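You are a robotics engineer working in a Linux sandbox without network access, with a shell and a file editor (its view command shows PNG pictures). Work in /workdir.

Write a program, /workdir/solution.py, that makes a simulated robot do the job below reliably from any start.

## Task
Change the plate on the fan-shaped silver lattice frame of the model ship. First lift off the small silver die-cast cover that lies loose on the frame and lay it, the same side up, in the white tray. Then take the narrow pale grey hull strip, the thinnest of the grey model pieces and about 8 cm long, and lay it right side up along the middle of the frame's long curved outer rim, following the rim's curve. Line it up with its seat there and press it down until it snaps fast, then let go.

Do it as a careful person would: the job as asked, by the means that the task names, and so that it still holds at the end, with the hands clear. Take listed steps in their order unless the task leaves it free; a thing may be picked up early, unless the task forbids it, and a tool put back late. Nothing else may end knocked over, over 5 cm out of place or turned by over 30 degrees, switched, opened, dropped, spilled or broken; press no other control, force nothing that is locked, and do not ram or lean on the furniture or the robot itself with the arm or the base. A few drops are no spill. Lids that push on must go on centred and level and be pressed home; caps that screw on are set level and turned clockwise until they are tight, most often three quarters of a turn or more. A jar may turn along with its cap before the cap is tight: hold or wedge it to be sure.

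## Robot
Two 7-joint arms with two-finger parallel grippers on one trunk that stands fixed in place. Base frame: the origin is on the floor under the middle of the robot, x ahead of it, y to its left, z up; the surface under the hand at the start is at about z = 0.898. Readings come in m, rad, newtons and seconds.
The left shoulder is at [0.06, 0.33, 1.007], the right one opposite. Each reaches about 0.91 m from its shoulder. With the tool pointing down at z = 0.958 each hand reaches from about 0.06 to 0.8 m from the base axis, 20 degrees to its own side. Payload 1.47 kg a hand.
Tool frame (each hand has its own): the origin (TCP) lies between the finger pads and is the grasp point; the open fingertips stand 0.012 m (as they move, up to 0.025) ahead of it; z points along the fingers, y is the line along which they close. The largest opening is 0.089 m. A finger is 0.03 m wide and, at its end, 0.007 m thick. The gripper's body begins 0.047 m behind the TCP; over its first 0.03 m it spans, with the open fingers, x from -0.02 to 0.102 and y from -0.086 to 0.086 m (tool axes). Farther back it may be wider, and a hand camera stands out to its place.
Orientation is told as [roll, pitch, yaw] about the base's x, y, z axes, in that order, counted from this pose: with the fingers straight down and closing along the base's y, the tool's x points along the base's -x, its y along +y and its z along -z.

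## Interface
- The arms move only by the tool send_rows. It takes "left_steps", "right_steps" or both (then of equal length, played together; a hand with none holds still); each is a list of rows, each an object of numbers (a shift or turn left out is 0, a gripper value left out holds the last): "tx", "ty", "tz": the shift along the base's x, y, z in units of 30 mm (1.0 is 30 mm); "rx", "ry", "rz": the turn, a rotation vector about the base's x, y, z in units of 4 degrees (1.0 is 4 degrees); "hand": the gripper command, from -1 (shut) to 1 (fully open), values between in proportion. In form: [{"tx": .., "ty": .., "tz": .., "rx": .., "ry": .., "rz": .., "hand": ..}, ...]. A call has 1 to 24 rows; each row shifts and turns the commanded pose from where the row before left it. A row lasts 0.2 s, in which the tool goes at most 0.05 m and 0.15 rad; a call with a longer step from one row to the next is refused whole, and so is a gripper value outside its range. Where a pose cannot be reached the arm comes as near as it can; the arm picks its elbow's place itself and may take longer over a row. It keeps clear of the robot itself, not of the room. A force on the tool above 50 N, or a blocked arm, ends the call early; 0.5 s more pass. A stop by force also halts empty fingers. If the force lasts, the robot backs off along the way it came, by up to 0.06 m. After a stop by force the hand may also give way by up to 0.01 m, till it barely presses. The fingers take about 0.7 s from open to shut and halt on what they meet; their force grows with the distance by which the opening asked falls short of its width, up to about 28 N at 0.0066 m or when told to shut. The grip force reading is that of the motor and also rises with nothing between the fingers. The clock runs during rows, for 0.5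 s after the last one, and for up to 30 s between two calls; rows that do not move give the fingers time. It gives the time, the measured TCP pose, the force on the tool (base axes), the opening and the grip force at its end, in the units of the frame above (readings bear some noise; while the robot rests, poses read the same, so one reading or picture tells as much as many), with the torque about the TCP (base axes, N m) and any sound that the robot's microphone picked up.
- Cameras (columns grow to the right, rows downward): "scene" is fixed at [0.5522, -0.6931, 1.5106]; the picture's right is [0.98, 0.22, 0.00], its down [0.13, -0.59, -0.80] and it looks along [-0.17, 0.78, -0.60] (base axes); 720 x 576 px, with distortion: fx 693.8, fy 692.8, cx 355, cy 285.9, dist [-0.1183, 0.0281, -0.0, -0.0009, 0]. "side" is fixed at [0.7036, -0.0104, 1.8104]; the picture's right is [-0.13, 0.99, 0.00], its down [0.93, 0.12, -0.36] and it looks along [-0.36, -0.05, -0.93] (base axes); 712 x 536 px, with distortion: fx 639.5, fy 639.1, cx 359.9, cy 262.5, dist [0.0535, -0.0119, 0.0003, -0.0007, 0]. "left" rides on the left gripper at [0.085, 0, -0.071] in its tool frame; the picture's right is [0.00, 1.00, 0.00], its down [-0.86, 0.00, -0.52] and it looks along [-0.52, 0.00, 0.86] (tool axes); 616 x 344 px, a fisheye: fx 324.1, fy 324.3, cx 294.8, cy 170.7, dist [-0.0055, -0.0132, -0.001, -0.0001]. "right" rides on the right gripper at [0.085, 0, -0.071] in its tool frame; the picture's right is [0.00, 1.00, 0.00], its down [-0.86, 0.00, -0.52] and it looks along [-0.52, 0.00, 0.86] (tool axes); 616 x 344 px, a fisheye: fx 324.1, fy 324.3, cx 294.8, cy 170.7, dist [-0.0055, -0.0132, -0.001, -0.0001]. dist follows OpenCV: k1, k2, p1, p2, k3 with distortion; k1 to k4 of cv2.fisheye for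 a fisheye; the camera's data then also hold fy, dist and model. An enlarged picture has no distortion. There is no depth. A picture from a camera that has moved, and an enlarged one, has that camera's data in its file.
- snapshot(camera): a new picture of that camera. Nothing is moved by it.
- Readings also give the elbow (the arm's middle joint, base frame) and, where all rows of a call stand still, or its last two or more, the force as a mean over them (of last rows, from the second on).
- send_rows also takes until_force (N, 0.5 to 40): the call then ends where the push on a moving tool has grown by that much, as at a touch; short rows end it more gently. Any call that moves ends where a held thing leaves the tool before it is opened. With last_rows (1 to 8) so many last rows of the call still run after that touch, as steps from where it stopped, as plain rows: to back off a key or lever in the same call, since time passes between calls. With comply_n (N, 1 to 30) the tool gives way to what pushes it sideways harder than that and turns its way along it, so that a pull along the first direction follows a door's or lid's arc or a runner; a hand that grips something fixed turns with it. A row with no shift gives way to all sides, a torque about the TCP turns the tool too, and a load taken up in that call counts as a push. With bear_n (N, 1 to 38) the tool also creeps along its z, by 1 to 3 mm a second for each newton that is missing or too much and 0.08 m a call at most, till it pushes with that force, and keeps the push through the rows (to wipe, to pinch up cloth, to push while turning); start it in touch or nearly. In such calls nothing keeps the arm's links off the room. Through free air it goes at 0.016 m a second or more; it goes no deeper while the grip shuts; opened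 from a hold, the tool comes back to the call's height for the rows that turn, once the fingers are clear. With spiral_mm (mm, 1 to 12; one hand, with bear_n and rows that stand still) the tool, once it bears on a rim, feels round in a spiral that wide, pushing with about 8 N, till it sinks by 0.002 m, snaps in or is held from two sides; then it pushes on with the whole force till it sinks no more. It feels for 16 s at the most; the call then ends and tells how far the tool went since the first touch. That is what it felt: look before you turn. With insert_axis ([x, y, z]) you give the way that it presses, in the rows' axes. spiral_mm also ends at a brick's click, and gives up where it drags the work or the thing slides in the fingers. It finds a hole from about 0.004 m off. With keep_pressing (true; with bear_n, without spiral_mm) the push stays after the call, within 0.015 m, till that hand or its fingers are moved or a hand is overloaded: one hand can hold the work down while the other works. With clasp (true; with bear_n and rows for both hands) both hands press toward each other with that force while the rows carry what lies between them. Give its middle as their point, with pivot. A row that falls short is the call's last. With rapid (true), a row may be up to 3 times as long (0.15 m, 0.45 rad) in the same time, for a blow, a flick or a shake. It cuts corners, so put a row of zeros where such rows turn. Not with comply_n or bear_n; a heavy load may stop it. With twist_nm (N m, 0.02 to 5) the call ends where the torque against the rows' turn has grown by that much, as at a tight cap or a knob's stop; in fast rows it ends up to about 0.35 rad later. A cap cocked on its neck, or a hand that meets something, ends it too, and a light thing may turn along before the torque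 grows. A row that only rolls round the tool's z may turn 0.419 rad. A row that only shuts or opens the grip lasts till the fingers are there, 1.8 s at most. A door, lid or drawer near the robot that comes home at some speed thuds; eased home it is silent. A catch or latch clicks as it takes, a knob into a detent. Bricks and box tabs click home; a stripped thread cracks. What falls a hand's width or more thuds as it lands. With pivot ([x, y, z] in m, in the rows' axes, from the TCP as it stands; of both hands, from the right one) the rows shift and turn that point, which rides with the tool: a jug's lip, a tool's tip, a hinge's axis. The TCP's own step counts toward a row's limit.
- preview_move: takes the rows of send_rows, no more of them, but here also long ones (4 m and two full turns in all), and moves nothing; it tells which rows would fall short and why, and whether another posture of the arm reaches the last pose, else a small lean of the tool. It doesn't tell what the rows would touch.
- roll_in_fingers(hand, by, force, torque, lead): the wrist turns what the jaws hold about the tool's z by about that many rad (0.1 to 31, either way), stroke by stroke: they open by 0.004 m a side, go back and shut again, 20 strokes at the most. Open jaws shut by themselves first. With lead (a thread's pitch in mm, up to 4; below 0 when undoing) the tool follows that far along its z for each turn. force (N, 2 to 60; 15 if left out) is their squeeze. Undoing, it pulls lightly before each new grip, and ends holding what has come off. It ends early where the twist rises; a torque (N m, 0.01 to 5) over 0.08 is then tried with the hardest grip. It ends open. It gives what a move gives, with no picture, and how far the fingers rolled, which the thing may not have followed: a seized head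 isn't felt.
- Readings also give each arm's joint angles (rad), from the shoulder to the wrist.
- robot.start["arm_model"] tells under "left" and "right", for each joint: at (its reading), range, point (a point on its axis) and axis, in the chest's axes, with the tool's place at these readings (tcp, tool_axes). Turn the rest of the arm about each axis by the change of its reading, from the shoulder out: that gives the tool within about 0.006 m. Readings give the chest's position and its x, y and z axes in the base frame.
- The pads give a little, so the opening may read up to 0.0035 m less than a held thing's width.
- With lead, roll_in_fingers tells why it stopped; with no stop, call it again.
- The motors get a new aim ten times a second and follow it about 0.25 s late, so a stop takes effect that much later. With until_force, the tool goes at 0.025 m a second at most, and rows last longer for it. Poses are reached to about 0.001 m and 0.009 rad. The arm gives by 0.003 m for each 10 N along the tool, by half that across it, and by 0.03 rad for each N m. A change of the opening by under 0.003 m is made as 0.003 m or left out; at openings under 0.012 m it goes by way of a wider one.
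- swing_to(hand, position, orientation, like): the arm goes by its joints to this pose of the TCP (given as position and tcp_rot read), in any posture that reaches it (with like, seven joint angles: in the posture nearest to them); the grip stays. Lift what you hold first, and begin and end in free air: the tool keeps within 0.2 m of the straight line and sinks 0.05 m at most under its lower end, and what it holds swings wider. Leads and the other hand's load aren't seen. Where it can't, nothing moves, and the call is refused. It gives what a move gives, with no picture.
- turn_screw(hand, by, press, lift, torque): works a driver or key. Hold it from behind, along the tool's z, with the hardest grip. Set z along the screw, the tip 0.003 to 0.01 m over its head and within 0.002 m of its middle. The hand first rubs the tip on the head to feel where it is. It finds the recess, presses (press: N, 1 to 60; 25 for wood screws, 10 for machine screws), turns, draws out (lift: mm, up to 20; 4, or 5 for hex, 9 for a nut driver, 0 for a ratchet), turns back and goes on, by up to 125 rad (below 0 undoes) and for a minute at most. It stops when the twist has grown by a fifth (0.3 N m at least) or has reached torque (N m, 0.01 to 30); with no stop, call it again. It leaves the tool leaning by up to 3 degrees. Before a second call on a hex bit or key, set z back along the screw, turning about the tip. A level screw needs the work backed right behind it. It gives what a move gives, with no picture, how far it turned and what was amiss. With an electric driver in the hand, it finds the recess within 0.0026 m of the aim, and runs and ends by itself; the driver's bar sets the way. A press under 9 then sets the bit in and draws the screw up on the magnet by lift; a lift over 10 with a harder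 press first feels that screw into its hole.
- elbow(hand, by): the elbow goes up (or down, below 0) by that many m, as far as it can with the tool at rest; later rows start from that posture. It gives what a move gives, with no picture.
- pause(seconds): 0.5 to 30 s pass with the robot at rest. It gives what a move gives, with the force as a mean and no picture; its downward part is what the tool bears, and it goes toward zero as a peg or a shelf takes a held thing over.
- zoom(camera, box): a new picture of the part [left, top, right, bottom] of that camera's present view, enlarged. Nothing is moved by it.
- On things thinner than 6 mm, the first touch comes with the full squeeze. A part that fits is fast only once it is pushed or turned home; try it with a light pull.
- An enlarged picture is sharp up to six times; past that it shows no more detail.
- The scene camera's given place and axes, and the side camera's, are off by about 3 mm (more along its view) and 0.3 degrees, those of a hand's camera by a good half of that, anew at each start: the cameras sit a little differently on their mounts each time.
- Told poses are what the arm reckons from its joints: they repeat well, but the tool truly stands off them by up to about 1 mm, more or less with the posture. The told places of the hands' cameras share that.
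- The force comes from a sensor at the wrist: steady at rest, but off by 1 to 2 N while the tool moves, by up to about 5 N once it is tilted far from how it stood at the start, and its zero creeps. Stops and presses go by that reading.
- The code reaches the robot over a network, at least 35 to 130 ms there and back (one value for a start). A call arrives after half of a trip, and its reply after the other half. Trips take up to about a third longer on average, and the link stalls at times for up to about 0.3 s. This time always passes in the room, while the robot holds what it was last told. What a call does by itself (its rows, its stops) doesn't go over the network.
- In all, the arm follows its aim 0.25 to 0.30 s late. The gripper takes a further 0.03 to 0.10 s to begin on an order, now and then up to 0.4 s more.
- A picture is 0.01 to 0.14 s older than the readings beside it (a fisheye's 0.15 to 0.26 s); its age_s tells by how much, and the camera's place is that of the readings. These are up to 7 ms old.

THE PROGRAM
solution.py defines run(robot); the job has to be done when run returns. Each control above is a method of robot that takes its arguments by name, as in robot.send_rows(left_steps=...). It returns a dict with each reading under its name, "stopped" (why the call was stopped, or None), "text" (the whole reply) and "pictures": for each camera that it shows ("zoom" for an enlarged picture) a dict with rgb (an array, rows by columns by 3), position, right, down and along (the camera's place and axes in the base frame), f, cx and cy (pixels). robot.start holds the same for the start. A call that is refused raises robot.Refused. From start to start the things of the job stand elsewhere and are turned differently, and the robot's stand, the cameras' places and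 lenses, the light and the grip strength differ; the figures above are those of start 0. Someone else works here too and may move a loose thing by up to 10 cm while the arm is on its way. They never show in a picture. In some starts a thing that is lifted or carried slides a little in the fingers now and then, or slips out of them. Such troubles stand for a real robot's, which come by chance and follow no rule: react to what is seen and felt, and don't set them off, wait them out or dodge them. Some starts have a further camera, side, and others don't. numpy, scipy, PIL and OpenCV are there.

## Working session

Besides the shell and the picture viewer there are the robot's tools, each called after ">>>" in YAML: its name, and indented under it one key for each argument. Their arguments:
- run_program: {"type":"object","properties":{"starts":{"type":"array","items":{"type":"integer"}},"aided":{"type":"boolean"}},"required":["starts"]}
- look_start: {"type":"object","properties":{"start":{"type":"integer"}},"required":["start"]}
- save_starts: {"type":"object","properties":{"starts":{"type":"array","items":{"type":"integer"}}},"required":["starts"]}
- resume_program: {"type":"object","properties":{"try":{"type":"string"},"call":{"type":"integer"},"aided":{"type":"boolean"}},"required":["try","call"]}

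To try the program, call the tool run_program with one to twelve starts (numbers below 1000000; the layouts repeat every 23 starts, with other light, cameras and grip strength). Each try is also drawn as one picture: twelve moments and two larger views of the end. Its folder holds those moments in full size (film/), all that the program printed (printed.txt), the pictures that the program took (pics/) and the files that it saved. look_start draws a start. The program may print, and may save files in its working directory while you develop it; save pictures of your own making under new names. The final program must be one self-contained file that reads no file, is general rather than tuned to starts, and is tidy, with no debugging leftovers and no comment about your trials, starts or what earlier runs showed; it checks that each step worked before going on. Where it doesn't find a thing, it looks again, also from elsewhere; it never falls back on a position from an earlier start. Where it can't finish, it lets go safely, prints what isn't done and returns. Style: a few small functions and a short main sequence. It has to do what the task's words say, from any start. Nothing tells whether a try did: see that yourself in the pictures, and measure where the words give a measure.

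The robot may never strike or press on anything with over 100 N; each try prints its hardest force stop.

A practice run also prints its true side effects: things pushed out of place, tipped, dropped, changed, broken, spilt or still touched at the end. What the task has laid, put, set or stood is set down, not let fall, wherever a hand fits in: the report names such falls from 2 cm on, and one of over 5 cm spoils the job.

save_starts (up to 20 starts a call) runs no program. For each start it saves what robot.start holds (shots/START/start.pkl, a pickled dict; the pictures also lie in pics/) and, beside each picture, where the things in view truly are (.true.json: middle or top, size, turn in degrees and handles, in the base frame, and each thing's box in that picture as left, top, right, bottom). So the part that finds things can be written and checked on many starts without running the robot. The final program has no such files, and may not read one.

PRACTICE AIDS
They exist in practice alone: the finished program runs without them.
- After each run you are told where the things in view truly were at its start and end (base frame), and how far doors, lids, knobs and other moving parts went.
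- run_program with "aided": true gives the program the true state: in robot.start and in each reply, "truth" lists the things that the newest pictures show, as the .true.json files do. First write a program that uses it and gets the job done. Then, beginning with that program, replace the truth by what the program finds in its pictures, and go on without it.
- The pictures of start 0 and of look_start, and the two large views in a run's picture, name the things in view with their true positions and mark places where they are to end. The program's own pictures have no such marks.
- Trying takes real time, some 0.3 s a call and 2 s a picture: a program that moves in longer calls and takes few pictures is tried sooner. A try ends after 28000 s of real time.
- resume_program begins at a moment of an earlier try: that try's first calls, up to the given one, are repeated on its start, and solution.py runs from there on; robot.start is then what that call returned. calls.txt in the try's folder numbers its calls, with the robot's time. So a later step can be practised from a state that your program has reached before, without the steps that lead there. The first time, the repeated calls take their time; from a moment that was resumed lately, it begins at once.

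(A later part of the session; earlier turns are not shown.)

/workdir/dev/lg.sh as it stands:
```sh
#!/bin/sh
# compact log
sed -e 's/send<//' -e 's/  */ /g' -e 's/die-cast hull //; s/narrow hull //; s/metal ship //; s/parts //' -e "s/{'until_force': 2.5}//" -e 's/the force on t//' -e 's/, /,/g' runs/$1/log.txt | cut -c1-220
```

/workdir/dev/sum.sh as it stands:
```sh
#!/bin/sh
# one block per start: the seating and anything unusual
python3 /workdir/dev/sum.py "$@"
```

>>> run_program:
  starts: [23,24,25,26,27,28,29,30]
  aided: true

```text
start 23: the program ran to its end; ended at 118 s after 83 calls; force stops 0; side effects: none; picture: runs/033_start23/film.png
truly, at the start (base frame, m): die-cast hull cover middle [0.451, -0.101, 0.912], turned -90.0 degrees; parts tray top [0.62, -0.05, 0.903], turned -90.0 degrees; metal ship frame middle [0.42, -0.1, 0.903], turned -90.0 degrees; narrow hull strip middle [0.349, 0.148, 0.899], turned -90.0 degrees; strip of black tape middle [0.549, -0.211, 0.9], turned -90.0 degrees; tweezers middle [0.596, 0.08, 0.905], turned -21.0 degrees; tweezers leg middle [0.591, 0.088, 0.905], turned to -0.0 degrees (shut 0.0, open 5.0); phone middle [0.595, 0.243, 0.906], turned -96.0 degrees; nipper handle middle [0.611, -0.227, 0.904], turned to -0.0 degrees (shut 0.0, open 16.0); remote number 9 key middle [0.651, 0.16, 0.917], slid to -0.0 (shut 0.0, open 0.001); remote number 8 key middle [0.654, 0.17, 0.917], slid to -0.0 (shut 0.0, open 0.001); parts tray middle [0.62, -0.05, 0.91], turned -90.0 degrees; remote number 7 key middle [0.657, 0.181, 0.917], slid to -0.0 (shut 0.0, open 0.001); remote number 6 key middle [0.661, 0.157, 0.917], slid to -0.0 (shut 0.0, open 0.001); cable clip middle [0.557, 0.355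, 0.906], turned -62.0 degrees; remote number 5 key middle [0.664, 0.167, 0.917], slid to -0.0 (shut 0.0, open 0.001)
truly, at the end (base frame, m): die-cast hull cover middle [0.623, -0.052, 0.909], turned 89.0 degrees; parts tray top [0.62, -0.05, 0.903], turned -90.0 degrees; metal ship frame middle [0.419, -0.1, 0.903], turned -90.0 degrees; model holder stand middle [0.56, -0.492, 0.93], turned -90.0 degrees; pipette middle [0.543, 0.458, 0.905], turned 8.0 degrees; work light key middle [0.573, 0.493, 0.936], slid to -0.0 (shut 0.0, open 0.001); bridge deck middle [0.348, 0.663, 0.907], turned -90.0 degrees; white charging plug middle [0.527, 0.519, 0.9], turned 180.0 degrees; mixing cup middle [0.581, 0.44, 0.92], turned -50.0 degrees; cable clip middle [0.557, 0.355, 0.906], turned -62.0 degrees; pocket work light middle [0.593, 0.488, 0.915], turned -90.0 degrees; hand drill grip middle [0.597, -0.491, 0.914], turned -86.0 degrees; black pigment tub middle [0.534, -0.639, 0.922], turned -90.0 degrees; pink sanding stick middle [0.601, -0.435, 0.902], turned -28.0 degrees; window insert middle [0.599, -0.402, 0.901], turned -19.0 degrees; lamp remote middle [0.614, 0.389, 0.91], turned -99.0 degrees
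truly, parts that move: tweezers leg turns from 0 (shut) to 5 (open) degrees: -0 at the start, -0 to -0 on the way, -0 at the end; nipper handle turns from 0 (shut) to 16 (open) degrees: -0 at the start, -0 to -0 on the way, -0 at the end; remote number 9 key slides from 0 (shut) to 1 (open) mm: -0 at the start, -0 to -0 on the way, -0 at the end; remote number 8 key slides from 0 (shut) to 1 (open) mm: -0 at the start, -0 to -0 on the way, -0 at the end; remote number 7 key slides from 0 (shut) to 1 (open) mm: -0 at the start, -0 to -0 on the way, -0 at the end; remote number 6 key slides from 0 (shut) to 1 (open) mm: -0 at the start, -0 to -0 on the way, -0 at the end; remote number 5 key slides from 0 (shut) to 1 (open) mm: -0 at the start, -0 to -0 on the way, -0 at the end; work light key slides from 0 (shut) to 1 (open) mm: -0 at the start, -0 to -0 on the way, -0 at the end
slips 0

start 24: the program ran to its end; ended at 238 s after 187 calls; force stops 0; side effects: spine strip tipped; picture: runs/033_start24/film.png
truly, at the start (base frame, m): die-cast hull cover middle [0.513, -0.051, 0.912], turned -90.0 degrees; parts tray top [0.72, 0.0, 0.903], turned -90.0 degrees; metal ship frame middle [0.482, -0.05, 0.903], turned -90.0 degrees; narrow hull strip middle [0.449, 0.198, 0.899], turned -90.0 degrees; strip of black tape middle [0.649, -0.161, 0.9], turned -90.0 degrees; phone middle [0.695, 0.293, 0.906], turned -96.0 degrees; tweezers middle [0.696, 0.13, 0.905], turned -21.0 degrees; tweezers leg middle [0.691, 0.138, 0.905], turned to -0.0 degrees (shut 0.0, open 5.0); cable clip middle [0.657, 0.405, 0.906], turned -62.0 degrees; remote number 9 key middle [0.751, 0.21, 0.917], slid to -0.0 (shut 0.0, open 0.001); remote number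 8 key middle [0.754, 0.22, 0.917], slid to -0.0 (shut 0.0, open 0.001); remote number 6 key middle [0.761, 0.207, 0.917], slid to -0.0 (shut 0.0, open 0.001); remote number 5 key middle [0.764, 0.217, 0.917], slid to -0.0 (shut 0.0, open 0.001); remote number 4 key middle [0.767, 0.227, 0.917], slid to -0.0 (shut 0.0, open 0.001); nipper handle middle [0.711, -0.177, 0.904], turned to -0.0 degrees (shut 0.0, open 16.0); measuring cup middle [0.764, 0.16, 0.916], turned -90.0 degrees
truly, at the end (base frame, m): die-cast hull cover middle [0.711, -0.007, 0.909], turned -91.0 degrees; parts tray top [0.72, 0.0, 0.903], turned -90.0 degrees; metal ship frame middle [0.482, -0.05, 0.903], turned -90.0 degrees; bridge deck middle [0.448, 0.713, 0.907], turned -90.0 degrees; model holder stand middle [0.66, -0.442, 0.93], turned -90.0 degrees; pipette middle [0.643, 0.508, 0.905], turned 8.0 degrees; black pigment tub middle [0.634, -0.589, 0.922], turned -90.0 degrees; white charging plug middle [0.627, 0.569, 0.9], turned 180.0 degrees; cable clip middle [0.657, 0.405, 0.906], turned -62.0 degrees; work light key middle [0.673, 0.543, 0.936], slid to -0.0 (shut 0.0, open 0.001); mixing cup middle [0.681, 0.49, 0.92], turned -50.0 degrees; hand drill grip middle [0.697, -0.441, 0.914], turned -86.0 degrees
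truly, parts that move: tweezers leg turns from 0 (shut) to 5 (open) degrees: -0 at the start, -0 to -0 on the way, -0 at the end; remote number 9 key slides from 0 (shut) to 1 (open) mm: -0 at the start, -0 to -0 on the way, -0 at the end; remote number 8 key slides from 0 (shut) to 1 (open) mm: -0 at the start, -0 to -0 on the way, -0 at the end; remote number 6 key slides from 0 (shut) to 1 (open) mm: -0 at the start, -0 to -0 on the way, -0 at the end; remote number 5 key slides from 0 (shut) to 1 (open) mm: -0 at the start, -0 to -0 on the way, -0 at the end; remote number 4 key slides from 0 (shut) to 1 (open) mm: -0 at the start, -0 to -0 on the way, -0 at the end; nipper handle turns from 0 (shut) to 16 (open) degrees: -0 at the start, -0 to -0 on the way, -0 at the end; starboard frame screw turns from 0 (shut) to 3240 (open) degrees: -0 at the start, -0 to -0 on the way, 0 at the end
Not done: the strip is not fast on the rim
slips 4

start 25: the program ran to its end; ended at 105 s after 70 calls; force stops 0; side effects: none; picture: runs/033_start25/film.png
truly, at the start (base frame, m): die-cast hull cover middle [0.421, -0.193, 0.912], turned -90.0 degrees; parts tray top [0.67, -0.05, 0.903], turned -90.0 degrees; metal ship frame middle [0.39, -0.192, 0.903], turned -90.0 degrees; starboard frame screw middle [0.309, -0.236, 0.913], turned to -0.0 degrees (shut 0.0, open 3240.0); port frame screw middle [0.309, -0.148, 0.913], turned to -0.0 degrees (shut 0.0, open 3240.0); narrow hull strip middle [0.399, 0.148, 0.899], turned -90.0 degrees; strip of black tape middle [0.599, -0.211, 0.9], turned -90.0 degrees; nipper handle middle [0.661, -0.227, 0.904], turned to -0.0 degrees (shut 0.0, open 16.0); computer mouse middle [0.661, -0.337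, 0.918], turned -78.0 degrees; tweezers middle [0.646, 0.08, 0.905], turned -21.0 degrees; tweezers leg middle [0.641, 0.088, 0.905], turned to -0.0 degrees (shut 0.0, open 5.0); sprue nippers middle [0.707, -0.23, 0.904], turned -106.0 degrees; model holder stand middle [0.61, -0.492, 0.93], turned -90.0 degrees; phone middle [0.645, 0.243, 0.906], turned -96.0 degrees; parts tray middle [0.67, -0.05, 0.91], turned -90.0 degrees; pink sanding stick middle [0.651, -0.435, 0.902], turned -28.0 degrees
truly, at the end (base frame, m): die-cast hull cover middle [0.668, -0.047, 0.909], turned -91.0 degrees; parts tray top [0.67, -0.05, 0.903], turned -90.0 degrees; metal ship frame middle [0.389, -0.192, 0.903], turned -90.0 degrees; bridge deck middle [0.398, 0.663, 0.907], turned -90.0 degrees; model holder stand middle [0.61, -0.492, 0.93], turned -90.0 degrees; pipette middle [0.593, 0.458, 0.905], turned 8.0 degrees; white charging plug middle [0.577, 0.519, 0.9], turned 180.0 degrees; work light key middle [0.623, 0.493, 0.936], slid to -0.0 (shut 0.0, open 0.001); mixing cup middle [0.631, 0.44, 0.92], turned -50.0 degrees; cable clip middle [0.607, 0.355, 0.906], turned -62.0 degrees; narrow hull strip middle [0.475, -0.194, 0.909], turned -89.0 degrees; black pigment tub middle [0.584, -0.639, 0.922], turned -90.0 degrees; pocket work light middle [0.643, 0.488, 0.915], turned -90.0 degrees; hand drill grip middle [0.647, -0.491, 0.914], turned -86.0 degrees; work light dimmer key middle [0.667, 0.493, 0.936], slid to -0.0 (shut 0.0, open 0.001); pink sanding stick middle [0.651, -0.435, 0.902], turned -28.0 degrees
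truly, parts that move: starboard frame screw turns from 0 (shut) to 3240 (open) degrees: -0 at the start, -0 to -0 on the way, 0 at the end; port frame screw turns from 0 (shut) to 3240 (open) degrees: -0 at the start, -0 to -0 on the way, 0 at the end; nipper handle turns from 0 (shut) to 16 (open) degrees: -0 at the start, -0 to -0 on the way, -0 at the end; tweezers leg turns from 0 (shut) to 5 (open) degrees: -0 at the start, -0 to -0 on the way, -0 at the end; work light key slides from 0 (shut) to 1 (open) mm: -0 at the start, -0 to -0 on the way, -0 at the end; remote channel down key slides from 0 (shut) to 1 (open) mm: -0 at the start, -0 to -0 on the way, -0 at the end; torch button slides from 0 (shut) to 2 (open) mm: -0 at the start, -0 to -0 on the way, -0 at the end; remote number 9 key slides from 0 (shut) to 1 (open) mm: -0 at the start, -0 to -0 on the way, -0 at the end
slips 0

start 26: the program ran to its end; ended at 126 s after 84 calls; force stops 0; side effects: none; picture: runs/033_start26/film.png
truly, at the start (base frame, m): die-cast hull cover middle [0.511, -0.101, 0.912], turned -90.0 degrees; parts tray top [0.72, -0.05, 0.903], turned -90.0 degrees; metal ship frame middle [0.48, -0.1, 0.903], turned -90.0 degrees; narrow hull strip middle [0.449, 0.148, 0.899], turned -90.0 degrees; tweezers middle [0.696, 0.08, 0.905], turned -21.0 degrees; tweezers leg middle [0.691, 0.088, 0.905], turned to -0.0 degrees (shut 0.0, open 5.0); phone middle [0.695, 0.243, 0.906], turned -96.0 degrees; strip of black tape middle [0.649, -0.211, 0.9], turned -90.0 degrees; remote number 9 key middle [0.751, 0.16, 0.917], slid to -0.0 (shut 0.0, open 0.001); parts tray middle [0.72, -0.05, 0.91], turned -90.0 degrees; cable clip middle [0.657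, 0.355, 0.906], turned -62.0 degrees; remote number 8 key middle [0.754, 0.17, 0.917], slid to -0.0 (shut 0.0, open 0.001); measuring cup middle [0.764, 0.11, 0.916], turned -90.0 degrees; remote number 6 key middle [0.761, 0.157, 0.917], slid to -0.0 (shut 0.0, open 0.001); remote number 7 key middle [0.757, 0.181, 0.917], slid to -0.0 (shut 0.0, open 0.001); remote number 5 key middle [0.764, 0.167, 0.917], slid to -0.0 (shut 0.0, open 0.001)
truly, at the end (base frame, m): die-cast hull cover middle [0.72, -0.054, 0.909], turned 91.0 degrees; parts tray top [0.72, -0.05, 0.903], turned -90.0 degrees; metal ship frame middle [0.478, -0.101, 0.903], turned -90.0 degrees; bridge deck middle [0.448, 0.663, 0.907], turned -90.0 degrees; model holder stand middle [0.66, -0.492, 0.93], turned -90.0 degrees; pipette middle [0.643, 0.458, 0.905], turned 8.0 degrees; white charging plug middle [0.627, 0.519, 0.9], turned 180.0 degrees; work light key middle [0.673, 0.493, 0.936], slid to -0.0 (shut 0.0, open 0.001); cable clip middle [0.657, 0.355, 0.906], turned -62.0 degrees; mixing cup middle [0.681, 0.44, 0.92], turned -50.0 degrees; black pigment tub middle [0.634, -0.639, 0.922], turned -90.0 degrees; water bottle cap middle [0.45, 0.86, 1.051], turned -90.0 degrees; pocket work light middle [0.693, 0.488, 0.915], turned -90.0 degrees; hand drill grip middle [0.697, -0.491, 0.914], turned -86.0 degrees
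truly, parts that move: tweezers leg turns from 0 (shut) to 5 (open) degrees: -0 at the start, -0 to -0 on the way, -0 at the end; remote number 9 key slides from 0 (shut) to 1 (open) mm: -0 at the start, -0 to -0 on the way, -0 at the end; remote number 8 key slides from 0 (shut) to 1 (open) mm: -0 at the start, -0 to -0 on the way, -0 at the end; remote number 6 key slides from 0 (shut) to 1 (open) mm: -0 at the start, -0 to -0 on the way, -0 at the end; remote number 7 key slides from 0 (shut) to 1 (open) mm: -0 at the start, -0 to -0 on the way, -0 at the end; remote number 5 key slides from 0 (shut) to 1 (open) mm: -0 at the start, -0 to -0 on the way, -0 at the end; work light key slides from 0 (shut) to 1 (open) mm: -0 at the start, -0 to -0 on the way, -0 at the end; nipper handle turns from 0 (shut) to 16 (open) degrees: -0 at the start, -0 to -0 on the way, -0 at the end
slips 0

start 27: the program ran to its end; ended at 149 s after 99 calls; force stops 0; side effects: none; picture: runs/033_start27/film.png
truly, at the start (base frame, m): die-cast hull cover middle [0.421, -0.161, 0.912], turned -90.0 degrees; parts tray top [0.67, 0.0, 0.903], turned -90.0 degrees; metal ship frame middle [0.39, -0.16, 0.903], turned -90.0 degrees; narrow hull strip middle [0.399, 0.198, 0.899], turned -90.0 degrees; strip of black tape middle [0.599, -0.161, 0.9], turned -90.0 degrees; tweezers middle [0.646, 0.13, 0.905], turned -21.0 degrees; tweezers leg middle [0.641, 0.138, 0.905], turned to -0.0 degrees (shut 0.0, open 5.0); computer mouse middle [0.661, -0.287, 0.918], turned -78.0 degrees; phone middle [0.645, 0.293, 0.906], turned -96.0 degrees; nipper handle middle [0.661, -0.177, 0.904], turned to -0.0 degrees (shut 0.0, open 16.0); model holder stand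 middle [0.61, -0.442, 0.93], turned -90.0 degrees; remote number 9 key middle [0.701, 0.211, 0.917], slid to -0.0 (shut 0.0, open 0.001); parts tray middle [0.67, 0.0, 0.91], turned -90.0 degrees
truly, at the end (base frame, m): die-cast hull cover middle [0.671, 0.001, 0.909], turned 89.0 degrees; parts tray top [0.67, 0.0, 0.903], turned -90.0 degrees; metal ship frame middle [0.387, -0.16, 0.903], turned -90.0 degrees; model holder stand middle [0.61, -0.442, 0.93], turned -90.0 degrees; pipette middle [0.593, 0.508, 0.905], turned 8.0 degrees; black pigment tub middle [0.584, -0.589, 0.922], turned -90.0 degrees; bridge deck middle [0.398, 0.713, 0.907], turned -90.0 degrees; cable clip middle [0.607, 0.405, 0.906], turned -62.0 degrees; white charging plug middle [0.576, 0.569, 0.9], turned 180.0 degrees; work light key middle [0.623, 0.543, 0.936], slid to -0.0 (shut 0.0, open 0.001); mixing cup middle [0.631, 0.491, 0.92], turned -50.0 degrees; hand drill grip middle [0.647, -0.441, 0.914], turned -86.0 degrees; pocket work light middle [0.643, 0.538, 0.915], turned -90.0 degrees; narrow hull strip middle [0.473, -0.163, 0.909], turned -90.0 degrees; pink sanding stick middle [0.651, -0.385, 0.902], turned -28.0 degrees; port frame screw middle [0.307, -0.115, 0.913], turned to 0.0 degrees (shut 0.0, open 3240.0)
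truly, parts that move: tweezers leg turns from 0 (shut) to 5 (open) degrees: -0 at the start, -0 to -0 on the way, -0 at the end; nipper handle turns from 0 (shut) to 16 (open) degrees: -0 at the start, -0 to -0 on the way, -0 at the end; remote number 9 key slides from 0 (shut) to 1 (open) mm: -0 at the start, -0 to -0 on the way, -0 at the end; starboard frame screw turns from 0 (shut) to 3240 (open) degrees: -0 at the start, -0 to -0 on the way, 0 at the end; port frame screw turns from 0 (shut) to 3240 (open) degrees: -0 at the start, -0 to -0 on the way, 0 at the end; torch button slides from 0 (shut) to 2 (open) mm: -0 at the start, -0 to -0 on the way, -0 at the end; remote number 3 key slides from 0 (shut) to 1 (open) mm: -0 at the start, -0 to -0 on the way, -0 at the end; remote channel down key slides from 0 (shut) to 1 (open) mm: -0 at the start, -0 to -0 on the way, -0 at the end
slips 1

start 28: the program ran to its end; ended at 135 s after 86 calls; force stops 0; side effects: none; picture: runs/033_start28/film.png
truly, at the start (base frame, m): die-cast hull cover middle [0.496, -0.051, 0.912], turned -90.0 degrees; parts tray top [0.67, 0.0, 0.903], turned -90.0 degrees; metal ship frame middle [0.465, -0.05, 0.903], turned -90.0 degrees; narrow hull strip middle [0.399, 0.198, 0.899], turned -90.0 degrees; strip of black tape middle [0.599, -0.161, 0.9], turned -90.0 degrees; nipper handle middle [0.661, -0.177, 0.904], turned to -0.0 degrees (shut 0.0, open 16.0); parts tray middle [0.67, 0.0, 0.91], turned -90.0 degrees; computer mouse middle [0.661, -0.287, 0.918], turned -78.0 degrees; tweezers middle [0.646, 0.13, 0.905], turned -21.0 degrees; tweezers leg middle [0.641, 0.138, 0.905], turned to -0.0 degrees (shut 0.0, open 5.0); phone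 middle [0.645, 0.293, 0.906], turned -96.0 degrees; sprue nippers middle [0.707, -0.18, 0.904], turned -106.0 degrees; cable clip middle [0.607, 0.405, 0.906], turned -62.0 degrees; window insert middle [0.649, -0.352, 0.901], turned -19.0 degrees
truly, at the end (base frame, m): die-cast hull cover middle [0.67, 0.001, 0.909], turned 88.0 degrees; parts tray top [0.67, 0.0, 0.903], turned -90.0 degrees; metal ship frame middle [0.463, -0.051, 0.903], turned -90.0 degrees; model holder stand middle [0.61, -0.442, 0.93], turned -90.0 degrees; pipette middle [0.593, 0.508, 0.905], turned 8.0 degrees; bridge deck middle [0.398, 0.713, 0.907], turned -90.0 degrees; black pigment tub middle [0.584, -0.589, 0.922], turned -90.0 degrees; cable clip middle [0.607, 0.405, 0.906], turned -62.0 degrees; white charging plug middle [0.577, 0.569, 0.9], turned 180.0 degrees; work light key middle [0.623, 0.543, 0.936], slid to -0.0 (shut 0.0, open 0.001); mixing cup middle [0.631, 0.49, 0.92], turned -50.0 degrees; hand drill grip middle [0.647, -0.441, 0.914], turned -86.0 degrees; pocket work light middle [0.643, 0.538, 0.915], turned -90.0 degrees; lamp remote key middle [0.663, 0.443, 0.922], slid to -0.0 (shut 0.0, open 0.001); work light dimmer key middle [0.667, 0.543, 0.936], slid to -0.0 (shut 0.0, open 0.001); pink sanding stick middle [0.651, -0.385, 0.902], turned -28.0 degrees
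truly, parts that move: nipper handle turns from 0 (shut) to 16 (open) degrees: -0 at the start, -0 to -0 on the way, -0 at the end; tweezers leg turns from 0 (shut) to 5 (open) degrees: -0 at the start, -0 to -0 on the way, -0 at the end; remote number 9 key slides from 0 (shut) to 1 (open) mm: -0 at the start, -0 to -0 on the way, -0 at the end; starboard frame screw turns from 0 (shut) to 3240 (open) degrees: -0 at the start, -0 to -0 on the way, 0 at the end; port frame screw turns from 0 (shut) to 3240 (open) degrees: -0 at the start, -0 to -0 on the way, 0 at the end; torch button slides from 0 (shut) to 2 (open) mm: -0 at the start, -0 to -0 on the way, -0 at the end; lamp remote key slides from 0 (shut) to 1 (open) mm: -0 at the start, -0 to -0 on the way, -0 at the end; remote number 7 key slides from 0 (shut) to 1 (open) mm: -0 at the start, -0 to -0 on the way, -0 at the end
slips 0

start 29: the program ran to its end; ended at 126 s after 85 calls; force stops 0; side effects: none; picture: runs/033_start29/film.png
truly, at the start (base frame, m): die-cast hull cover middle [0.503, -0.101, 0.912], turned -90.0 degrees; parts tray top [0.67, -0.05, 0.903], turned -90.0 degrees; metal ship frame middle [0.472, -0.1, 0.903], turned -90.0 degrees; narrow hull strip middle [0.399, 0.148, 0.899], turned -90.0 degrees; tweezers middle [0.646, 0.08, 0.905], turned -21.0 degrees; tweezers leg middle [0.641, 0.088, 0.905], turned to -0.0 degrees (shut 0.0, open 5.0); phone middle [0.645, 0.243, 0.906], turned -96.0 degrees; strip of black tape middle [0.599, -0.211, 0.9], turned -90.0 degrees; cable clip middle [0.607, 0.355, 0.906], turned -62.0 degrees; remote number 9 key middle [0.701, 0.16, 0.917], slid to -0.0 (shut 0.0, open 0.001); remote number 8 key middle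 [0.704, 0.17, 0.917], slid to -0.0 (shut 0.0, open 0.001); remote number 7 key middle [0.707, 0.181, 0.917], slid to -0.0 (shut 0.0, open 0.001); remote number 6 key middle [0.711, 0.157, 0.917], slid to -0.0 (shut 0.0, open 0.001); remote number 5 key middle [0.714, 0.167, 0.917], slid to -0.0 (shut 0.0, open 0.001); measuring cup middle [0.714, 0.11, 0.916], turned -90.0 degrees; remote number 4 key middle [0.717, 0.177, 0.917], slid to -0.0 (shut 0.0, open 0.001)
truly, at the end (base frame, m): die-cast hull cover middle [0.672, -0.05, 0.909], turned 89.0 degrees; parts tray top [0.67, -0.05, 0.903], turned -90.0 degrees; metal ship frame middle [0.471, -0.1, 0.903], turned -90.0 degrees; bridge deck middle [0.398, 0.663, 0.907], turned -90.0 degrees; model holder stand middle [0.61, -0.492, 0.93], turned -90.0 degrees; pipette middle [0.593, 0.458, 0.905], turned 8.0 degrees; white charging plug middle [0.577, 0.519, 0.9], turned 180.0 degrees; work light key middle [0.623, 0.493, 0.936], slid to -0.0 (shut 0.0, open 0.001); mixing cup middle [0.631, 0.44, 0.92], turned -50.0 degrees; cable clip middle [0.607, 0.355, 0.906], turned -62.0 degrees; black pigment tub middle [0.584, -0.639, 0.922], turned -90.0 degrees; pocket work light middle [0.643, 0.488, 0.915], turned -90.0 degrees; hand drill grip middle [0.647, -0.491, 0.914], turned -86.0 degrees; pink sanding stick middle [0.651, -0.435, 0.902], turned -28.0 degrees; lamp remote middle [0.664, 0.389, 0.91], turned -99.0 degrees; computer mouse middle [0.661, -0.337, 0.918], turned -78.0 degrees
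truly, parts that move: tweezers leg turns from 0 (shut) to 5 (open) degrees: -0 at the start, -0 to -0 on the way, -0 at the end; remote number 9 key slides from 0 (shut) to 1 (open) mm: -0 at the start, -0 to -0 on the way, -0 at the end; remote number 8 key slides from 0 (shut) to 1 (open) mm: -0 at the start, -0 to -0 on the way, -0 at the end; remote number 7 key slides from 0 (shut) to 1 (open) mm: -0 at the start, -0 to -0 on the way, -0 at the end; remote number 6 key slides from 0 (shut) to 1 (open) mm: -0 at the start, -0 to -0 on the way, -0 at the end; remote number 5 key slides from 0 (shut) to 1 (open) mm: -0 at the start, -0 to -0 on the way, -0 at the end; remote number 4 key slides from 0 (shut) to 1 (open) mm: -0 at the start, -0 to -0 on the way, -0 at the end; work light key slides from 0 (shut) to 1 (open) mm: -0 at the start, -0 to -0 on the way, -0 at the end
slips 0

start 30: the program ran to its end; ended at 200 s after 156 calls; force stops 0; side effects: none; picture: runs/033_start30/film.png
truly, at the start (base frame, m): die-cast hull cover middle [0.319, -0.151, 0.912], turned -90.0 degrees; parts tray top [0.62, -0.1, 0.903], turned -90.0 degrees; metal ship frame middle [0.288, -0.15, 0.903], turned -90.0 degrees; starboard frame screw middle [0.207, -0.194, 0.913], turned to -0.0 degrees (shut 0.0, open 3240.0); port frame screw middle [0.207, -0.106, 0.913], turned to -0.0 degrees (shut 0.0, open 3240.0); narrow hull strip middle [0.349, 0.098, 0.899], turned -90.0 degrees; strip of black tape middle [0.549, -0.261, 0.9], turned -90.0 degrees; tweezers middle [0.596, 0.03, 0.905], turned -21.0 degrees; tweezers leg middle [0.591, 0.038, 0.905], turned to -0.0 degrees (shut 0.0, open 5.0); phone middle [0.595, 0.193, 0.906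], turned -96.0 degrees; nipper handle middle [0.611, -0.277, 0.904], turned to -0.0 degrees (shut 0.0, open 16.0); remote number 9 key middle [0.651, 0.11, 0.917], slid to -0.0 (shut 0.0, open 0.001); parts tray middle [0.62, -0.1, 0.91], turned -90.0 degrees; remote number 8 key middle [0.654, 0.12, 0.917], slid to -0.0 (shut 0.0, open 0.001); remote number 7 key middle [0.657, 0.131, 0.917], slid to -0.0 (shut 0.0, open 0.001); cable clip middle [0.557, 0.305, 0.906], turned -62.0 degrees
truly, at the end (base frame, m): die-cast hull cover middle [0.621, -0.098, 0.909], turned -91.0 degrees; parts tray top [0.62, -0.1, 0.903], turned -90.0 degrees; metal ship frame middle [0.288, -0.15, 0.903], turned -90.0 degrees; bridge deck middle [0.348, 0.613, 0.907], turned -90.0 degrees; white charging plug middle [0.527, 0.469, 0.9], turned 180.0 degrees; work light key middle [0.573, 0.443, 0.936], slid to -0.0 (shut 0.0, open 0.001); pipette middle [0.543, 0.408, 0.905], turned 8.0 degrees; model holder stand middle [0.56, -0.542, 0.93], turned -90.0 degrees; mixing cup middle [0.581, 0.39, 0.92], turned -50.0 degrees; pocket work light middle [0.593, 0.438, 0.915], turned -90.0 degrees; cable clip middle [0.557, 0.305, 0.906], turned -62.0 degrees; water bottle cap middle [0.35, 0.81, 1.051], turned -90.0 degrees; hand drill grip middle [0.597, -0.541, 0.914], turned -86.0 degrees; small camera middle [0.607, 0.544, 0.922], turned -148.0 degrees; pink sanding stick middle [0.601, -0.485, 0.902], turned -28.0 degrees; computer mouse middle [0.611, -0.387, 0.918], turned -78.0 degrees
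truly, parts that move: starboard frame screw turns from 0 (shut) to 3240 (open) degrees: -0 at the start, -0 to -0 on the way, 0 at the end; port frame screw turns from 0 (shut) to 3240 (open) degrees: -0 at the start, -0 to -0 on the way, 0 at the end; tweezers leg turns from 0 (shut) to 5 (open) degrees: -0 at the start, -0 to -0 on the way, -0 at the end; nipper handle turns from 0 (shut) to 16 (open) degrees: -0 at the start, -0 to -0 on the way, -0 at the end; remote number 9 key slides from 0 (shut) to 1 (open) mm: -0 at the start, -0 to -0 on the way, -0 at the end; remote number 8 key slides from 0 (shut) to 1 (open) mm: -0 at the start, -0 to -0 on the way, -0 at the end; remote number 7 key slides from 0 (shut) to 1 (open) mm: -0 at the start, -0 to -0 on the way, -0 at the end; work light key slides from 0 (shut) to 1 (open) mm: -0 at the start, -0 to -0 on the way, -0 at the end
slips 3
```

```bash
cd /workdir && dev/sum.sh 033
```

```text
033_start23 calls 83 t 118.3 snap ['-'] grips ['25.2', '9.6'] fits ['0.65', '0.96', '0.99']
      cover:[0.623,-0.052,0.909],89.0,0 tray:[0.62,-0.05],-90.0 frame:[0.419,-0.1,0.903],-90.0,0 strip:[0.504,-0.102,0.909],-90.0,0
033_start24 calls 187 t 237.8 snap [] grips ['25.2', '24.7', '9.6', '9.1', '9.1'] fits ['0.60', '0.47', '0.27', '0.26', '0.25'] slips ['14:send<move', '75:send<move', '115:send<move', '180:send<move']
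      cover:[0.711,-0.007,0.909],-91.0,0 tray:[0.72,0.0],-90.0 frame:[0.482,-0.05,0.903],-90.0,0 strip:[0.565,-0.049,0.909],-89.0,167
     ! Not done: the strip is not fast on the rim
033_start25 calls 70 t 105.3 snap ['14'] grips ['25.1', '9.6'] fits ['0.60', '0.97', '0.98']
      cover:[0.668,-0.047,0.909],-91.0,0 tray:[0.67,-0.05],-90.0 frame:[0.389,-0.192,0.903],-90.0,0 strip:[0.475,-0.194,0.909],-89.0,0
033_start26 calls 84 t 126.4 snap ['-'] grips ['25.2', '9.5'] fits ['0.65', '0.92', '0.97']
      cover:[0.72,-0.054,0.909],91.0,0 tray:[0.72,-0.05],-90.0 frame:[0.478,-0.101,0.903],-90.0,0 strip:[0.564,-0.103,0.909],-90.0,0
033_start27 calls 99 t 149.3 snap ['35'] grips ['25.2', '25.2', '9.5'] fits ['0.62', '0.96', '0.98'] slips ['15:send<move']
      cover:[0.671,0.001,0.909],89.0,0 tray:[0.67,0.0],-90.0 frame:[0.387,-0.16,0.903],-90.0,0 strip:[0.473,-0.163,0.909],-90.0,0
033_start28 calls 86 t 134.7 snap ['-'] grips ['25.2', '9.7'] fits ['0.68', '0.93', '0.97']
      cover:[0.67,0.001,0.909],88.0,0 tray:[0.67,0.0],-90.0 frame:[0.463,-0.051,0.903],-90.0,0 strip:[0.549,-0.053,0.909],-90.0,0
033_start29 calls 85 t 126.4 snap ['26'] grips ['25.2', '9.5'] fits ['0.64', '0.97', '0.98']
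      cover:[0.672,-0.05,0.909],89.0,0 tray:[0.67,-0.05],-90.0 frame:[0.471,-0.1,0.903],-90.0,0 strip:[0.557,-0.102,0.909],-90.0,0
033_start30 calls 156 t 199.9 snap ['14'] grips ['25.2', '25.2', '25.2', '9.6', '9.6'] fits ['0.68', '0.99', '0.99'] slips ['16:send<move', '38:send<move', '107:send<move']
      cover:[0.621,-0.098,0.909],-91.0,0 tray:[0.62,-0.1],-90.0 frame:[0.288,-0.15,0.903],-90.0,0 strip:[0.374,-0.152,0.909],-90.0,0
```

```bash
cd /workdir && for s in 23 26 27 28 29; do echo "=== $s"; dev/lg.sh 033_start$s | awk '/fit seat/{f=1} f' | grep -E "touch_down|press_home|snap'|TRUE strip|fit s" | sed "s/,'comply_n': 1//; s/press_home n=3//; s/op=.* g=[0-9]*//" | cut -c1-150; done
```

```text
=== 23
 fit seat (505.6 -97.4 909.6 | 0.00 0.00 0.21) -> (505.2 -97.2 908.8 | 0.00 -0.00 0.62) 1.00
 fit strip (476.0 -96.6 920.6 | -0.05 -0.01 -0.05) -> (475.6 -95.2 920.6 | -0.05 -0.01 -1.05) 0.65
 TRUE strip ([0.506,-0.101,0.916],-89.0,0)
 55 88.2 R touch_down n=12  p=[504.6,-97.3,932.6] rot=[0.2,-0.2,-88.1] F=[-0.5,-0.2,0.6]  STOP  
 TRUE strip ([0.506,-0.101,0.91],-89.0,0)
 56 89.5 R touch_down n=5  p=[504.7,-97.3,932.6] rot=[0.2,-0.2,-88.1] F=[-0.5,-0.2,0.7]  STOP  
 fit strip (504.6 -96.1 911.0 | -0.34 0.27 0.41) -> (506.4 -97.2 911.0 | -0.34 0.27 0.87) 0.96
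 64 96.9 R touch_down n=11  p=[504.8,-97.8,934.9] rot=[-0.2,0.1,-88.5] F=[-0.2,-0.4,0.6]  STOP  
 65 98.2 R touch_down n=7  p=[504.9,-97.8,934.9] rot=[-0.2,0.1,-88.5] F=[-0.3,-0.4,0.9]  STOP  
 66 99.4 R  {'bear_n': 8} p=[505.1,-97.8,934.6] rot=[0.0,0.2,-88.6] F=[-1.4,-0.6,7.8]  
 67 100.6 R  {'bear_n': 11} p=[505.0,-97.8,934.6] rot=[0.1,0.3,-88.6] F=[-0.4,0.0,10.4]  
 68 101.8 R  {'bear_n': 14} p=[505.0,-97.8,934.6] rot=[0.2,0.3,-88.6] F=[-2.3,-0.9,14.5]  
 69 103.0 R  {'bear_n': 17} p=[505.0,-97.9,934.5] rot=[0.3,0.4,-88.6] F=[-1.8,-0.5,17.6]  
 70 104.1 R  {'bear_n': 20} p=[504.8,-97.7,934.5] rot=[0.8,0.1,-88.6] F=[-1.4,0.1,18.5]  
 71 105.3 R  {'bear_n': 23} p=[504.7,-97.8,934.5] rot=[1.0,0.2,-88.6] F=[-0.6,-0.5,21.7]  
 72 106.5 R  {'bear_n': 26} p=[504.6,-97.8,934.4] rot=[1.1,0.2,-88.6] F=[-1.7,0.7,26.9]  
 73 107.7 R  {'bear_n': 29} p=[504.8,-97.7,934.4] rot=[0.8,0.1,-88.6] F=[-1.7,-1.0,28.6]  
 74 108.9 R  {'bear_n': 32} p=[504.7,-97.8,934.4] rot=[1.0,0.2,-88.6] F=[-1.7,-0.6,31.7]  
 75 110.1 R  {'bear_n': 35} p=[504.7,-97.9,934.6] rot=[1.2,0.0,-88.4] F=[-2.2,0.6,35.0]  
 76 111.3 R  {'bear_n': 38} p=[504.6,-97.9,934.6] rot=[1.4,0.1,-88.4] F=[-0.8,-0.3,38.3]  
 77 112.3 R move n=2 p=[497.0,-101.1,960.6] rot=[0.0,-0.7,-88.4] F=[-0.3,0.3,0.2]  {'heard': 'snap'}
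 TRUE strip ([0.504,-0.102,0.909],-90.0,0)
 fit strip (504.1 -96.6 910.5 | -0.22 0.10 0.18) -> (504.4 -97.8 910.5 | -0.22 0.10 0.22) 0.99
=== 26
 fit seat (565.7 -100.6 907.8 | 0.00 0.00 -0.09) -> (565.6 -101.1 907.4 | 0.00 -0.00 0.36) 1.00
 fit strip (533.7 -97.9 918.7 | 0.03 0.10 0.07) -> (532.6 -99.4 918.7 | 0.03 0.10 -1.06) 0.65
 TRUE strip ([0.566,-0.101,0.916],-89.0,1)
 56 94.7 R touch_down n=12  p=[565.5,-99.3,933.6] rot=[-0.2,-0.2,-88.3] F=[-0.4,0.2,0.4]  STOP  
 TRUE strip ([0.566,-0.101,0.91],-89.0,1)
 57 96.0 R touch_down n=6  p=[565.6,-99.4,933.5] rot=[-0.2,-0.2,-88.3] F=[-0.2,-0.1,0.8]  STOP  
 TRUE strip ([0.566,-0.101,0.91],-90.0,0)
 fit strip (565.3 -99.4 909.2 | -0.20 0.13 0.06) -> (565.9 -101.3 909.2 | -0.20 0.13 0.31) 0.92
 65 103.9 R touch_down n=11  p=[565.5,-99.2,935.6] rot=[-0.1,-0.1,-88.3] F=[-0.7,0.3,0.2]  STOP  
 66 105.2 R touch_down n=8  p=[565.6,-99.3,935.5] rot=[-0.1,-0.2,-88.3] F=[-0.6,0.1,0.4]  STOP  
 67 106.4 R  {'bear_n': 8} p=[565.7,-99.2,935.2] rot=[0.1,0.0,-88.4] F=[-3.5,-1.0,9.2]  
 68 107.7 R  {'bear_n': 11} p=[565.6,-99.2,935.2] rot=[0.3,0.0,-88.4] F=[-2.1,-0.6,10.2]  
 69 108.9 R  {'bear_n': 14} p=[565.5,-99.2,935.2] rot=[0.5,0.1,-88.4] F=[-1.8,-0.8,14.3]  
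 70 110.1 R  {'bear_n': 17} p=[565.4,-99.3,935.1] rot=[0.7,0.2,-88.4] F=[-0.3,-0.5,16.6]  
 71 111.4 R  {'bear_n': 20} p=[565.4,-99.3,935.1] rot=[0.8,0.2,-88.4] F=[-2.0,-1.1,20.1]  
 72 112.6 R  {'bear_n': 23} p=[565.3,-99.3,935.1] rot=[1.0,0.3,-88.4] F=[-1.3,0.3,22.4]  
 73 113.8 R  {'bear_n': 26} p=[565.4,-99.2,935.2] rot=[0.8,0.1,-88.4] F=[-2.6,-0.3,25.9]  
 74 115.1 R  {'bear_n': 29} p=[565.3,-99.3,935.2] rot=[0.9,0.2,-88.4] F=[-2.1,-0.3,28.3]  
 75 116.3 R  {'bear_n': 32} p=[565.2,-99.3,935.2] rot=[1.2,0.2,-88.4] F=[-1.6,-0.4,30.8]  
 76 117.6 R  {'bear_n': 35} p=[565.1,-99.2,935.1] rot=[1.4,-0.1,-88.4] F=[-1.3,-0.6,34.6]  
 77 118.8 R  {'bear_n': 38} p=[565.1,-99.2,935.1] rot=[1.6,0.0,-88.4] F=[-1.3,0.5,37.3]  
 78 119.8 R move n=2 p=[557.9,-102.8,956.2] rot=[-0.3,-0.9,-88.4] F=[0.4,0.6,0.2]  {'heard': 'snap'}
 TRUE strip ([0.564,-0.103,0.909],-90.0,0)
 fit strip (563.2 -100.5 909.1 | -0.16 0.20 -0.17) -> (563.3 -101.6 909.1 | -0.16 0.20 0.11) 0.97
=== 27
 fit seat (478.7 -158.5 908.9 | 0.00 0.00 -0.16) -> (478.4 -159.2 908.3 | 0.00 -0.00 0.33) 1.00
 fit strip (444.7 -159.3 919.4 | 0.16 -0.13 0.07) -> (446.2 -159.3 919.4 | 0.16 -0.13 -1.57) 0.62
 TRUE strip ([0.476,-0.161,0.916],-90.0,1)
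 72 118.0 R touch_down n=12  p=[475.5,-158.5,933.2] rot=[0.1,0.1,-88.3] F=[-0.1,-0.2,0.2]  STOP  
 TRUE strip ([0.476,-0.161,0.91],-89.0,0)
 73 119.2 R touch_down n=6  p=[475.6,-158.4,933.1] rot=[0.1,0.1,-88.3] F=[-0.3,-0.3,0.3]  STOP  
 fit strip (479.1 -157.2 910.5 | 0.05 -0.16 0.04) -> (479.0 -158.7 910.5 | 0.05 -0.16 0.37) 0.96
 81 127.4 R touch_down n=11  p=[474.7,-158.4,935.4] rot=[0.1,0.0,-88.3] F=[-0.2,-0.1,0.4]  STOP  
 82 128.7 R touch_down n=8  p=[474.8,-158.4,935.4] rot=[0.1,0.0,-88.3] F=[-0.3,-0.1,0.5]  STOP  
 83 129.9 R  {'bear_n': 8} p=[474.8,-158.4,935.1] rot=[0.3,0.1,-88.3] F=[-1.6,-1.2,8.3]  
 84 131.2 R  {'bear_n': 11} p=[474.7,-158.4,935.1] rot=[0.5,0.2,-88.3] F=[-1.2,0.4,11.1]  
 85 132.5 R  {'bear_n': 14} p=[474.9,-158.2,935.0] rot=[0.2,-0.3,-88.4] F=[-2.7,-1.7,14.5]  
 86 133.8 R  {'bear_n': 17} p=[474.8,-158.3,934.9] rot=[0.6,-0.1,-88.3] F=[-2.2,-0.7,17.2]  
 87 135.1 R  {'bear_n': 20} p=[474.7,-158.3,934.9] rot=[0.8,-0.1,-88.3] F=[-1.4,-0.3,20.4]  
 88 136.3 R  {'bear_n': 23} p=[474.6,-158.3,934.9] rot=[1.0,0.0,-88.3] F=[-0.9,-0.4,22.7]  
 89 137.6 R  {'bear_n': 26} p=[474.8,-158.2,934.9] rot=[0.8,-0.6,-88.3] F=[-2.7,-1.0,26.6]  
 TRUE strip ([0.476,-0.161,0.91],-89.0,1)
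 90 138.9 R  {'bear_n': 29} p=[474.7,-158.2,934.8] rot=[1.0,-0.6,-88.3] F=[-1.8,-1.3,29.5]  
 91 140.1 R  {'bear_n': 32} p=[474.6,-158.0,934.7] rot=[1.1,-1.0,-88.3] F=[-1.5,0.0,31.8]  
 TRUE strip ([0.476,-0.161,0.909],-89.0,1)
 92 141.4 R  {'bear_n': 35} p=[474.2,-158.1,933.5] rot=[1.4,-1.0,-88.3] F=[-1.9,-1.2,33.8]  {'heard': 'snap'}
 TRUE strip ([0.473,-0.163,0.909],-90.0,0)
 fit strip (476.1 -159.0 910.2 | 0.04 -0.08 -0.58) -> (476.2 -160.2 910.2 | 0.04 -0.08 0.36) 0.98
=== 28
 fit seat (553.6 -49.9 909.8 | 0.00 0.00 -0.19) -> (553.6 -51.1 909.4 | 0.00 -0.00 0.23) 1.00
 fit strip (522.0 -53.2 920.9 | -0.33 0.28 -0.13) -> (522.7 -54.4 920.9 | -0.33 0.28 -1.35) 0.68
 TRUE strip ([0.551,-0.051,0.916],-90.0,0)
 58 102.2 R touch_down n=12  p=[550.6,-49.6,933.4] rot=[-0.1,0.0,-88.6] F=[0.2,-0.1,0.8]  STOP  
 TRUE strip ([0.551,-0.051,0.91],-90.0,0)
 59 103.5 R touch_down n=6  p=[550.6,-49.6,933.4] rot=[-0.1,0.0,-88.6] F=[-0.1,-0.1,0.9]  STOP  
 fit strip (553.4 -49.4 910.6 | -0.11 0.12 -0.12) -> (553.8 -51.5 910.6 | -0.11 0.12 0.07) 0.93
 67 111.9 R touch_down n=12  p=[551.0,-49.9,935.3] rot=[0.0,0.1,-88.1] F=[-0.2,0.0,1.0]  STOP  
 68 113.2 R touch_down n=8  p=[551.1,-49.9,935.3] rot=[0.0,0.1,-88.1] F=[-0.2,-0.1,0.9]  STOP  
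 69 114.4 R  {'bear_n': 8} p=[551.2,-49.9,935.1] rot=[0.3,0.2,-88.1] F=[-1.3,-0.9,7.2]  
 70 115.7 R  {'bear_n': 11} p=[551.1,-49.9,935.1] rot=[0.5,0.2,-88.1] F=[-1.7,-1.3,11.2]  
 71 117.0 R  {'bear_n': 14} p=[551.0,-50.0,935.0] rot=[0.7,0.4,-88.1] F=[-0.7,0.1,13.1]  
 72 118.2 R  {'bear_n': 17} p=[551.0,-50.0,935.0] rot=[0.8,0.4,-88.1] F=[-2.9,-1.0,17.8]  
 73 119.5 R  {'bear_n': 20} p=[550.9,-49.9,935.0] rot=[0.9,0.1,-88.1] F=[-2.1,-0.7,19.9]  
 74 120.7 R  {'bear_n': 23} p=[550.9,-49.9,934.9] rot=[1.1,0.2,-88.1] F=[-0.8,-0.2,22.1]  
 75 122.0 R  {'bear_n': 26} p=[550.8,-49.9,934.9] rot=[1.2,0.2,-88.1] F=[-3.0,-1.4,26.7]  
 76 123.3 R  {'bear_n': 29} p=[550.7,-49.9,934.9] rot=[1.4,0.3,-88.1] F=[-2.1,-1.1,28.8]  
 77 124.6 R  {'bear_n': 32} p=[550.7,-49.9,934.9] rot=[1.5,0.3,-88.1] F=[-2.1,0.0,32.3]  
 78 125.8 R  {'bear_n': 35} p=[550.6,-50.0,934.8] rot=[1.7,0.3,-88.1] F=[-1.9,-0.1,34.5]  
 79 127.1 R  {'bear_n': 38} p=[550.6,-49.8,934.8] rot=[1.8,0.0,-88.2] F=[-1.3,-0.2,36.8]  
 80 128.2 R move n=2 p=[542.4,-55.2,953.2] rot=[-0.3,-1.2,-88.2] F=[-0.1,-0.2,-0.4]  {'heard': 'snap'}
 TRUE strip ([0.549,-0.053,0.909],-90.0,0)
 fit strip (551.6 -51.3 911.1 | -0.09 0.07 -0.47) -> (551.6 -52.4 911.1 | -0.09 0.07 -0.22) 0.97
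=== 29
 fit seat (560.2 -97.0 908.6 | 0.00 0.00 -0.17) -> (559.6 -97.8 907.6 | 0.00 -0.00 0.29) 1.00
 fit strip (529.8 -97.6 920.1 | -0.09 -0.46 -0.03) -> (529.4 -98.1 920.1 | -0.09 -0.46 -1.02) 0.64
 TRUE strip ([0.558,-0.101,0.915],-90.0,0)
 61 98.3 R touch_down n=11  p=[557.5,-96.8,933.4] rot=[-0.2,-0.1,-88.6] F=[-0.1,-0.2,0.5]  STOP  
 TRUE strip ([0.558,-0.101,0.91],-90.0,0)
 62 99.6 R touch_down n=6  p=[557.5,-96.8,933.4] rot=[-0.2,-0.1,-88.6] F=[-0.1,-0.3,1.0]  STOP  
 fit strip (559.9 -96.9 910.1 | -0.17 0.08 -0.11) -> (560.3 -98.6 910.1 | -0.17 0.08 0.27) 0.97
 70 107.9 R touch_down n=12  p=[557.5,-96.7,935.6] rot=[-0.2,-0.1,-88.6] F=[-0.2,-0.4,1.0]  STOP  
 71 109.2 R touch_down n=8  p=[557.5,-96.7,935.6] rot=[-0.2,-0.1,-88.6] F=[-0.2,-0.4,0.8]  STOP  
 72 110.4 R  {'bear_n': 8} p=[557.5,-96.7,935.3] rot=[0.1,0.1,-88.7] F=[-1.6,-0.6,7.8]  
 73 111.7 R  {'bear_n': 11} p=[557.5,-96.7,935.2] rot=[0.3,0.1,-88.7] F=[-1.7,-1.5,10.7]  
 74 112.9 R  {'bear_n': 14} p=[557.4,-96.7,935.2] rot=[0.4,0.2,-88.7] F=[-2.2,-1.1,14.6]  
 75 114.2 R  {'bear_n': 17} p=[557.3,-96.6,935.1] rot=[0.7,-0.2,-88.7] F=[-0.1,-0.8,15.2]  
 76 115.4 R  {'bear_n': 20} p=[557.1,-96.4,934.7] rot=[0.9,-0.2,-88.7] F=[-0.4,-0.5,20.1]  
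 TRUE strip ([0.558,-0.101,0.91],-90.0,1)
 77 116.6 R  {'bear_n': 23} p=[557.1,-96.3,934.6] rot=[0.9,-0.2,-88.7] F=[-1.5,-0.7,23.2]  
 78 117.9 R  {'bear_n': 26} p=[556.6,-96.6,933.7] rot=[1.0,-0.8,-88.6] F=[-2.0,0.0,24.9]  {'heard': 'snap'}
 TRUE strip ([0.558,-0.102,0.909],-89.0,1)
 TRUE strip ([0.557,-0.102,0.909],-90.0,0)
 fit strip (559.2 -97.1 909.4 | -0.15 0.12 -0.22) -> (559.3 -98.4 909.4 | -0.15 0.12 0.15) 0.98
```

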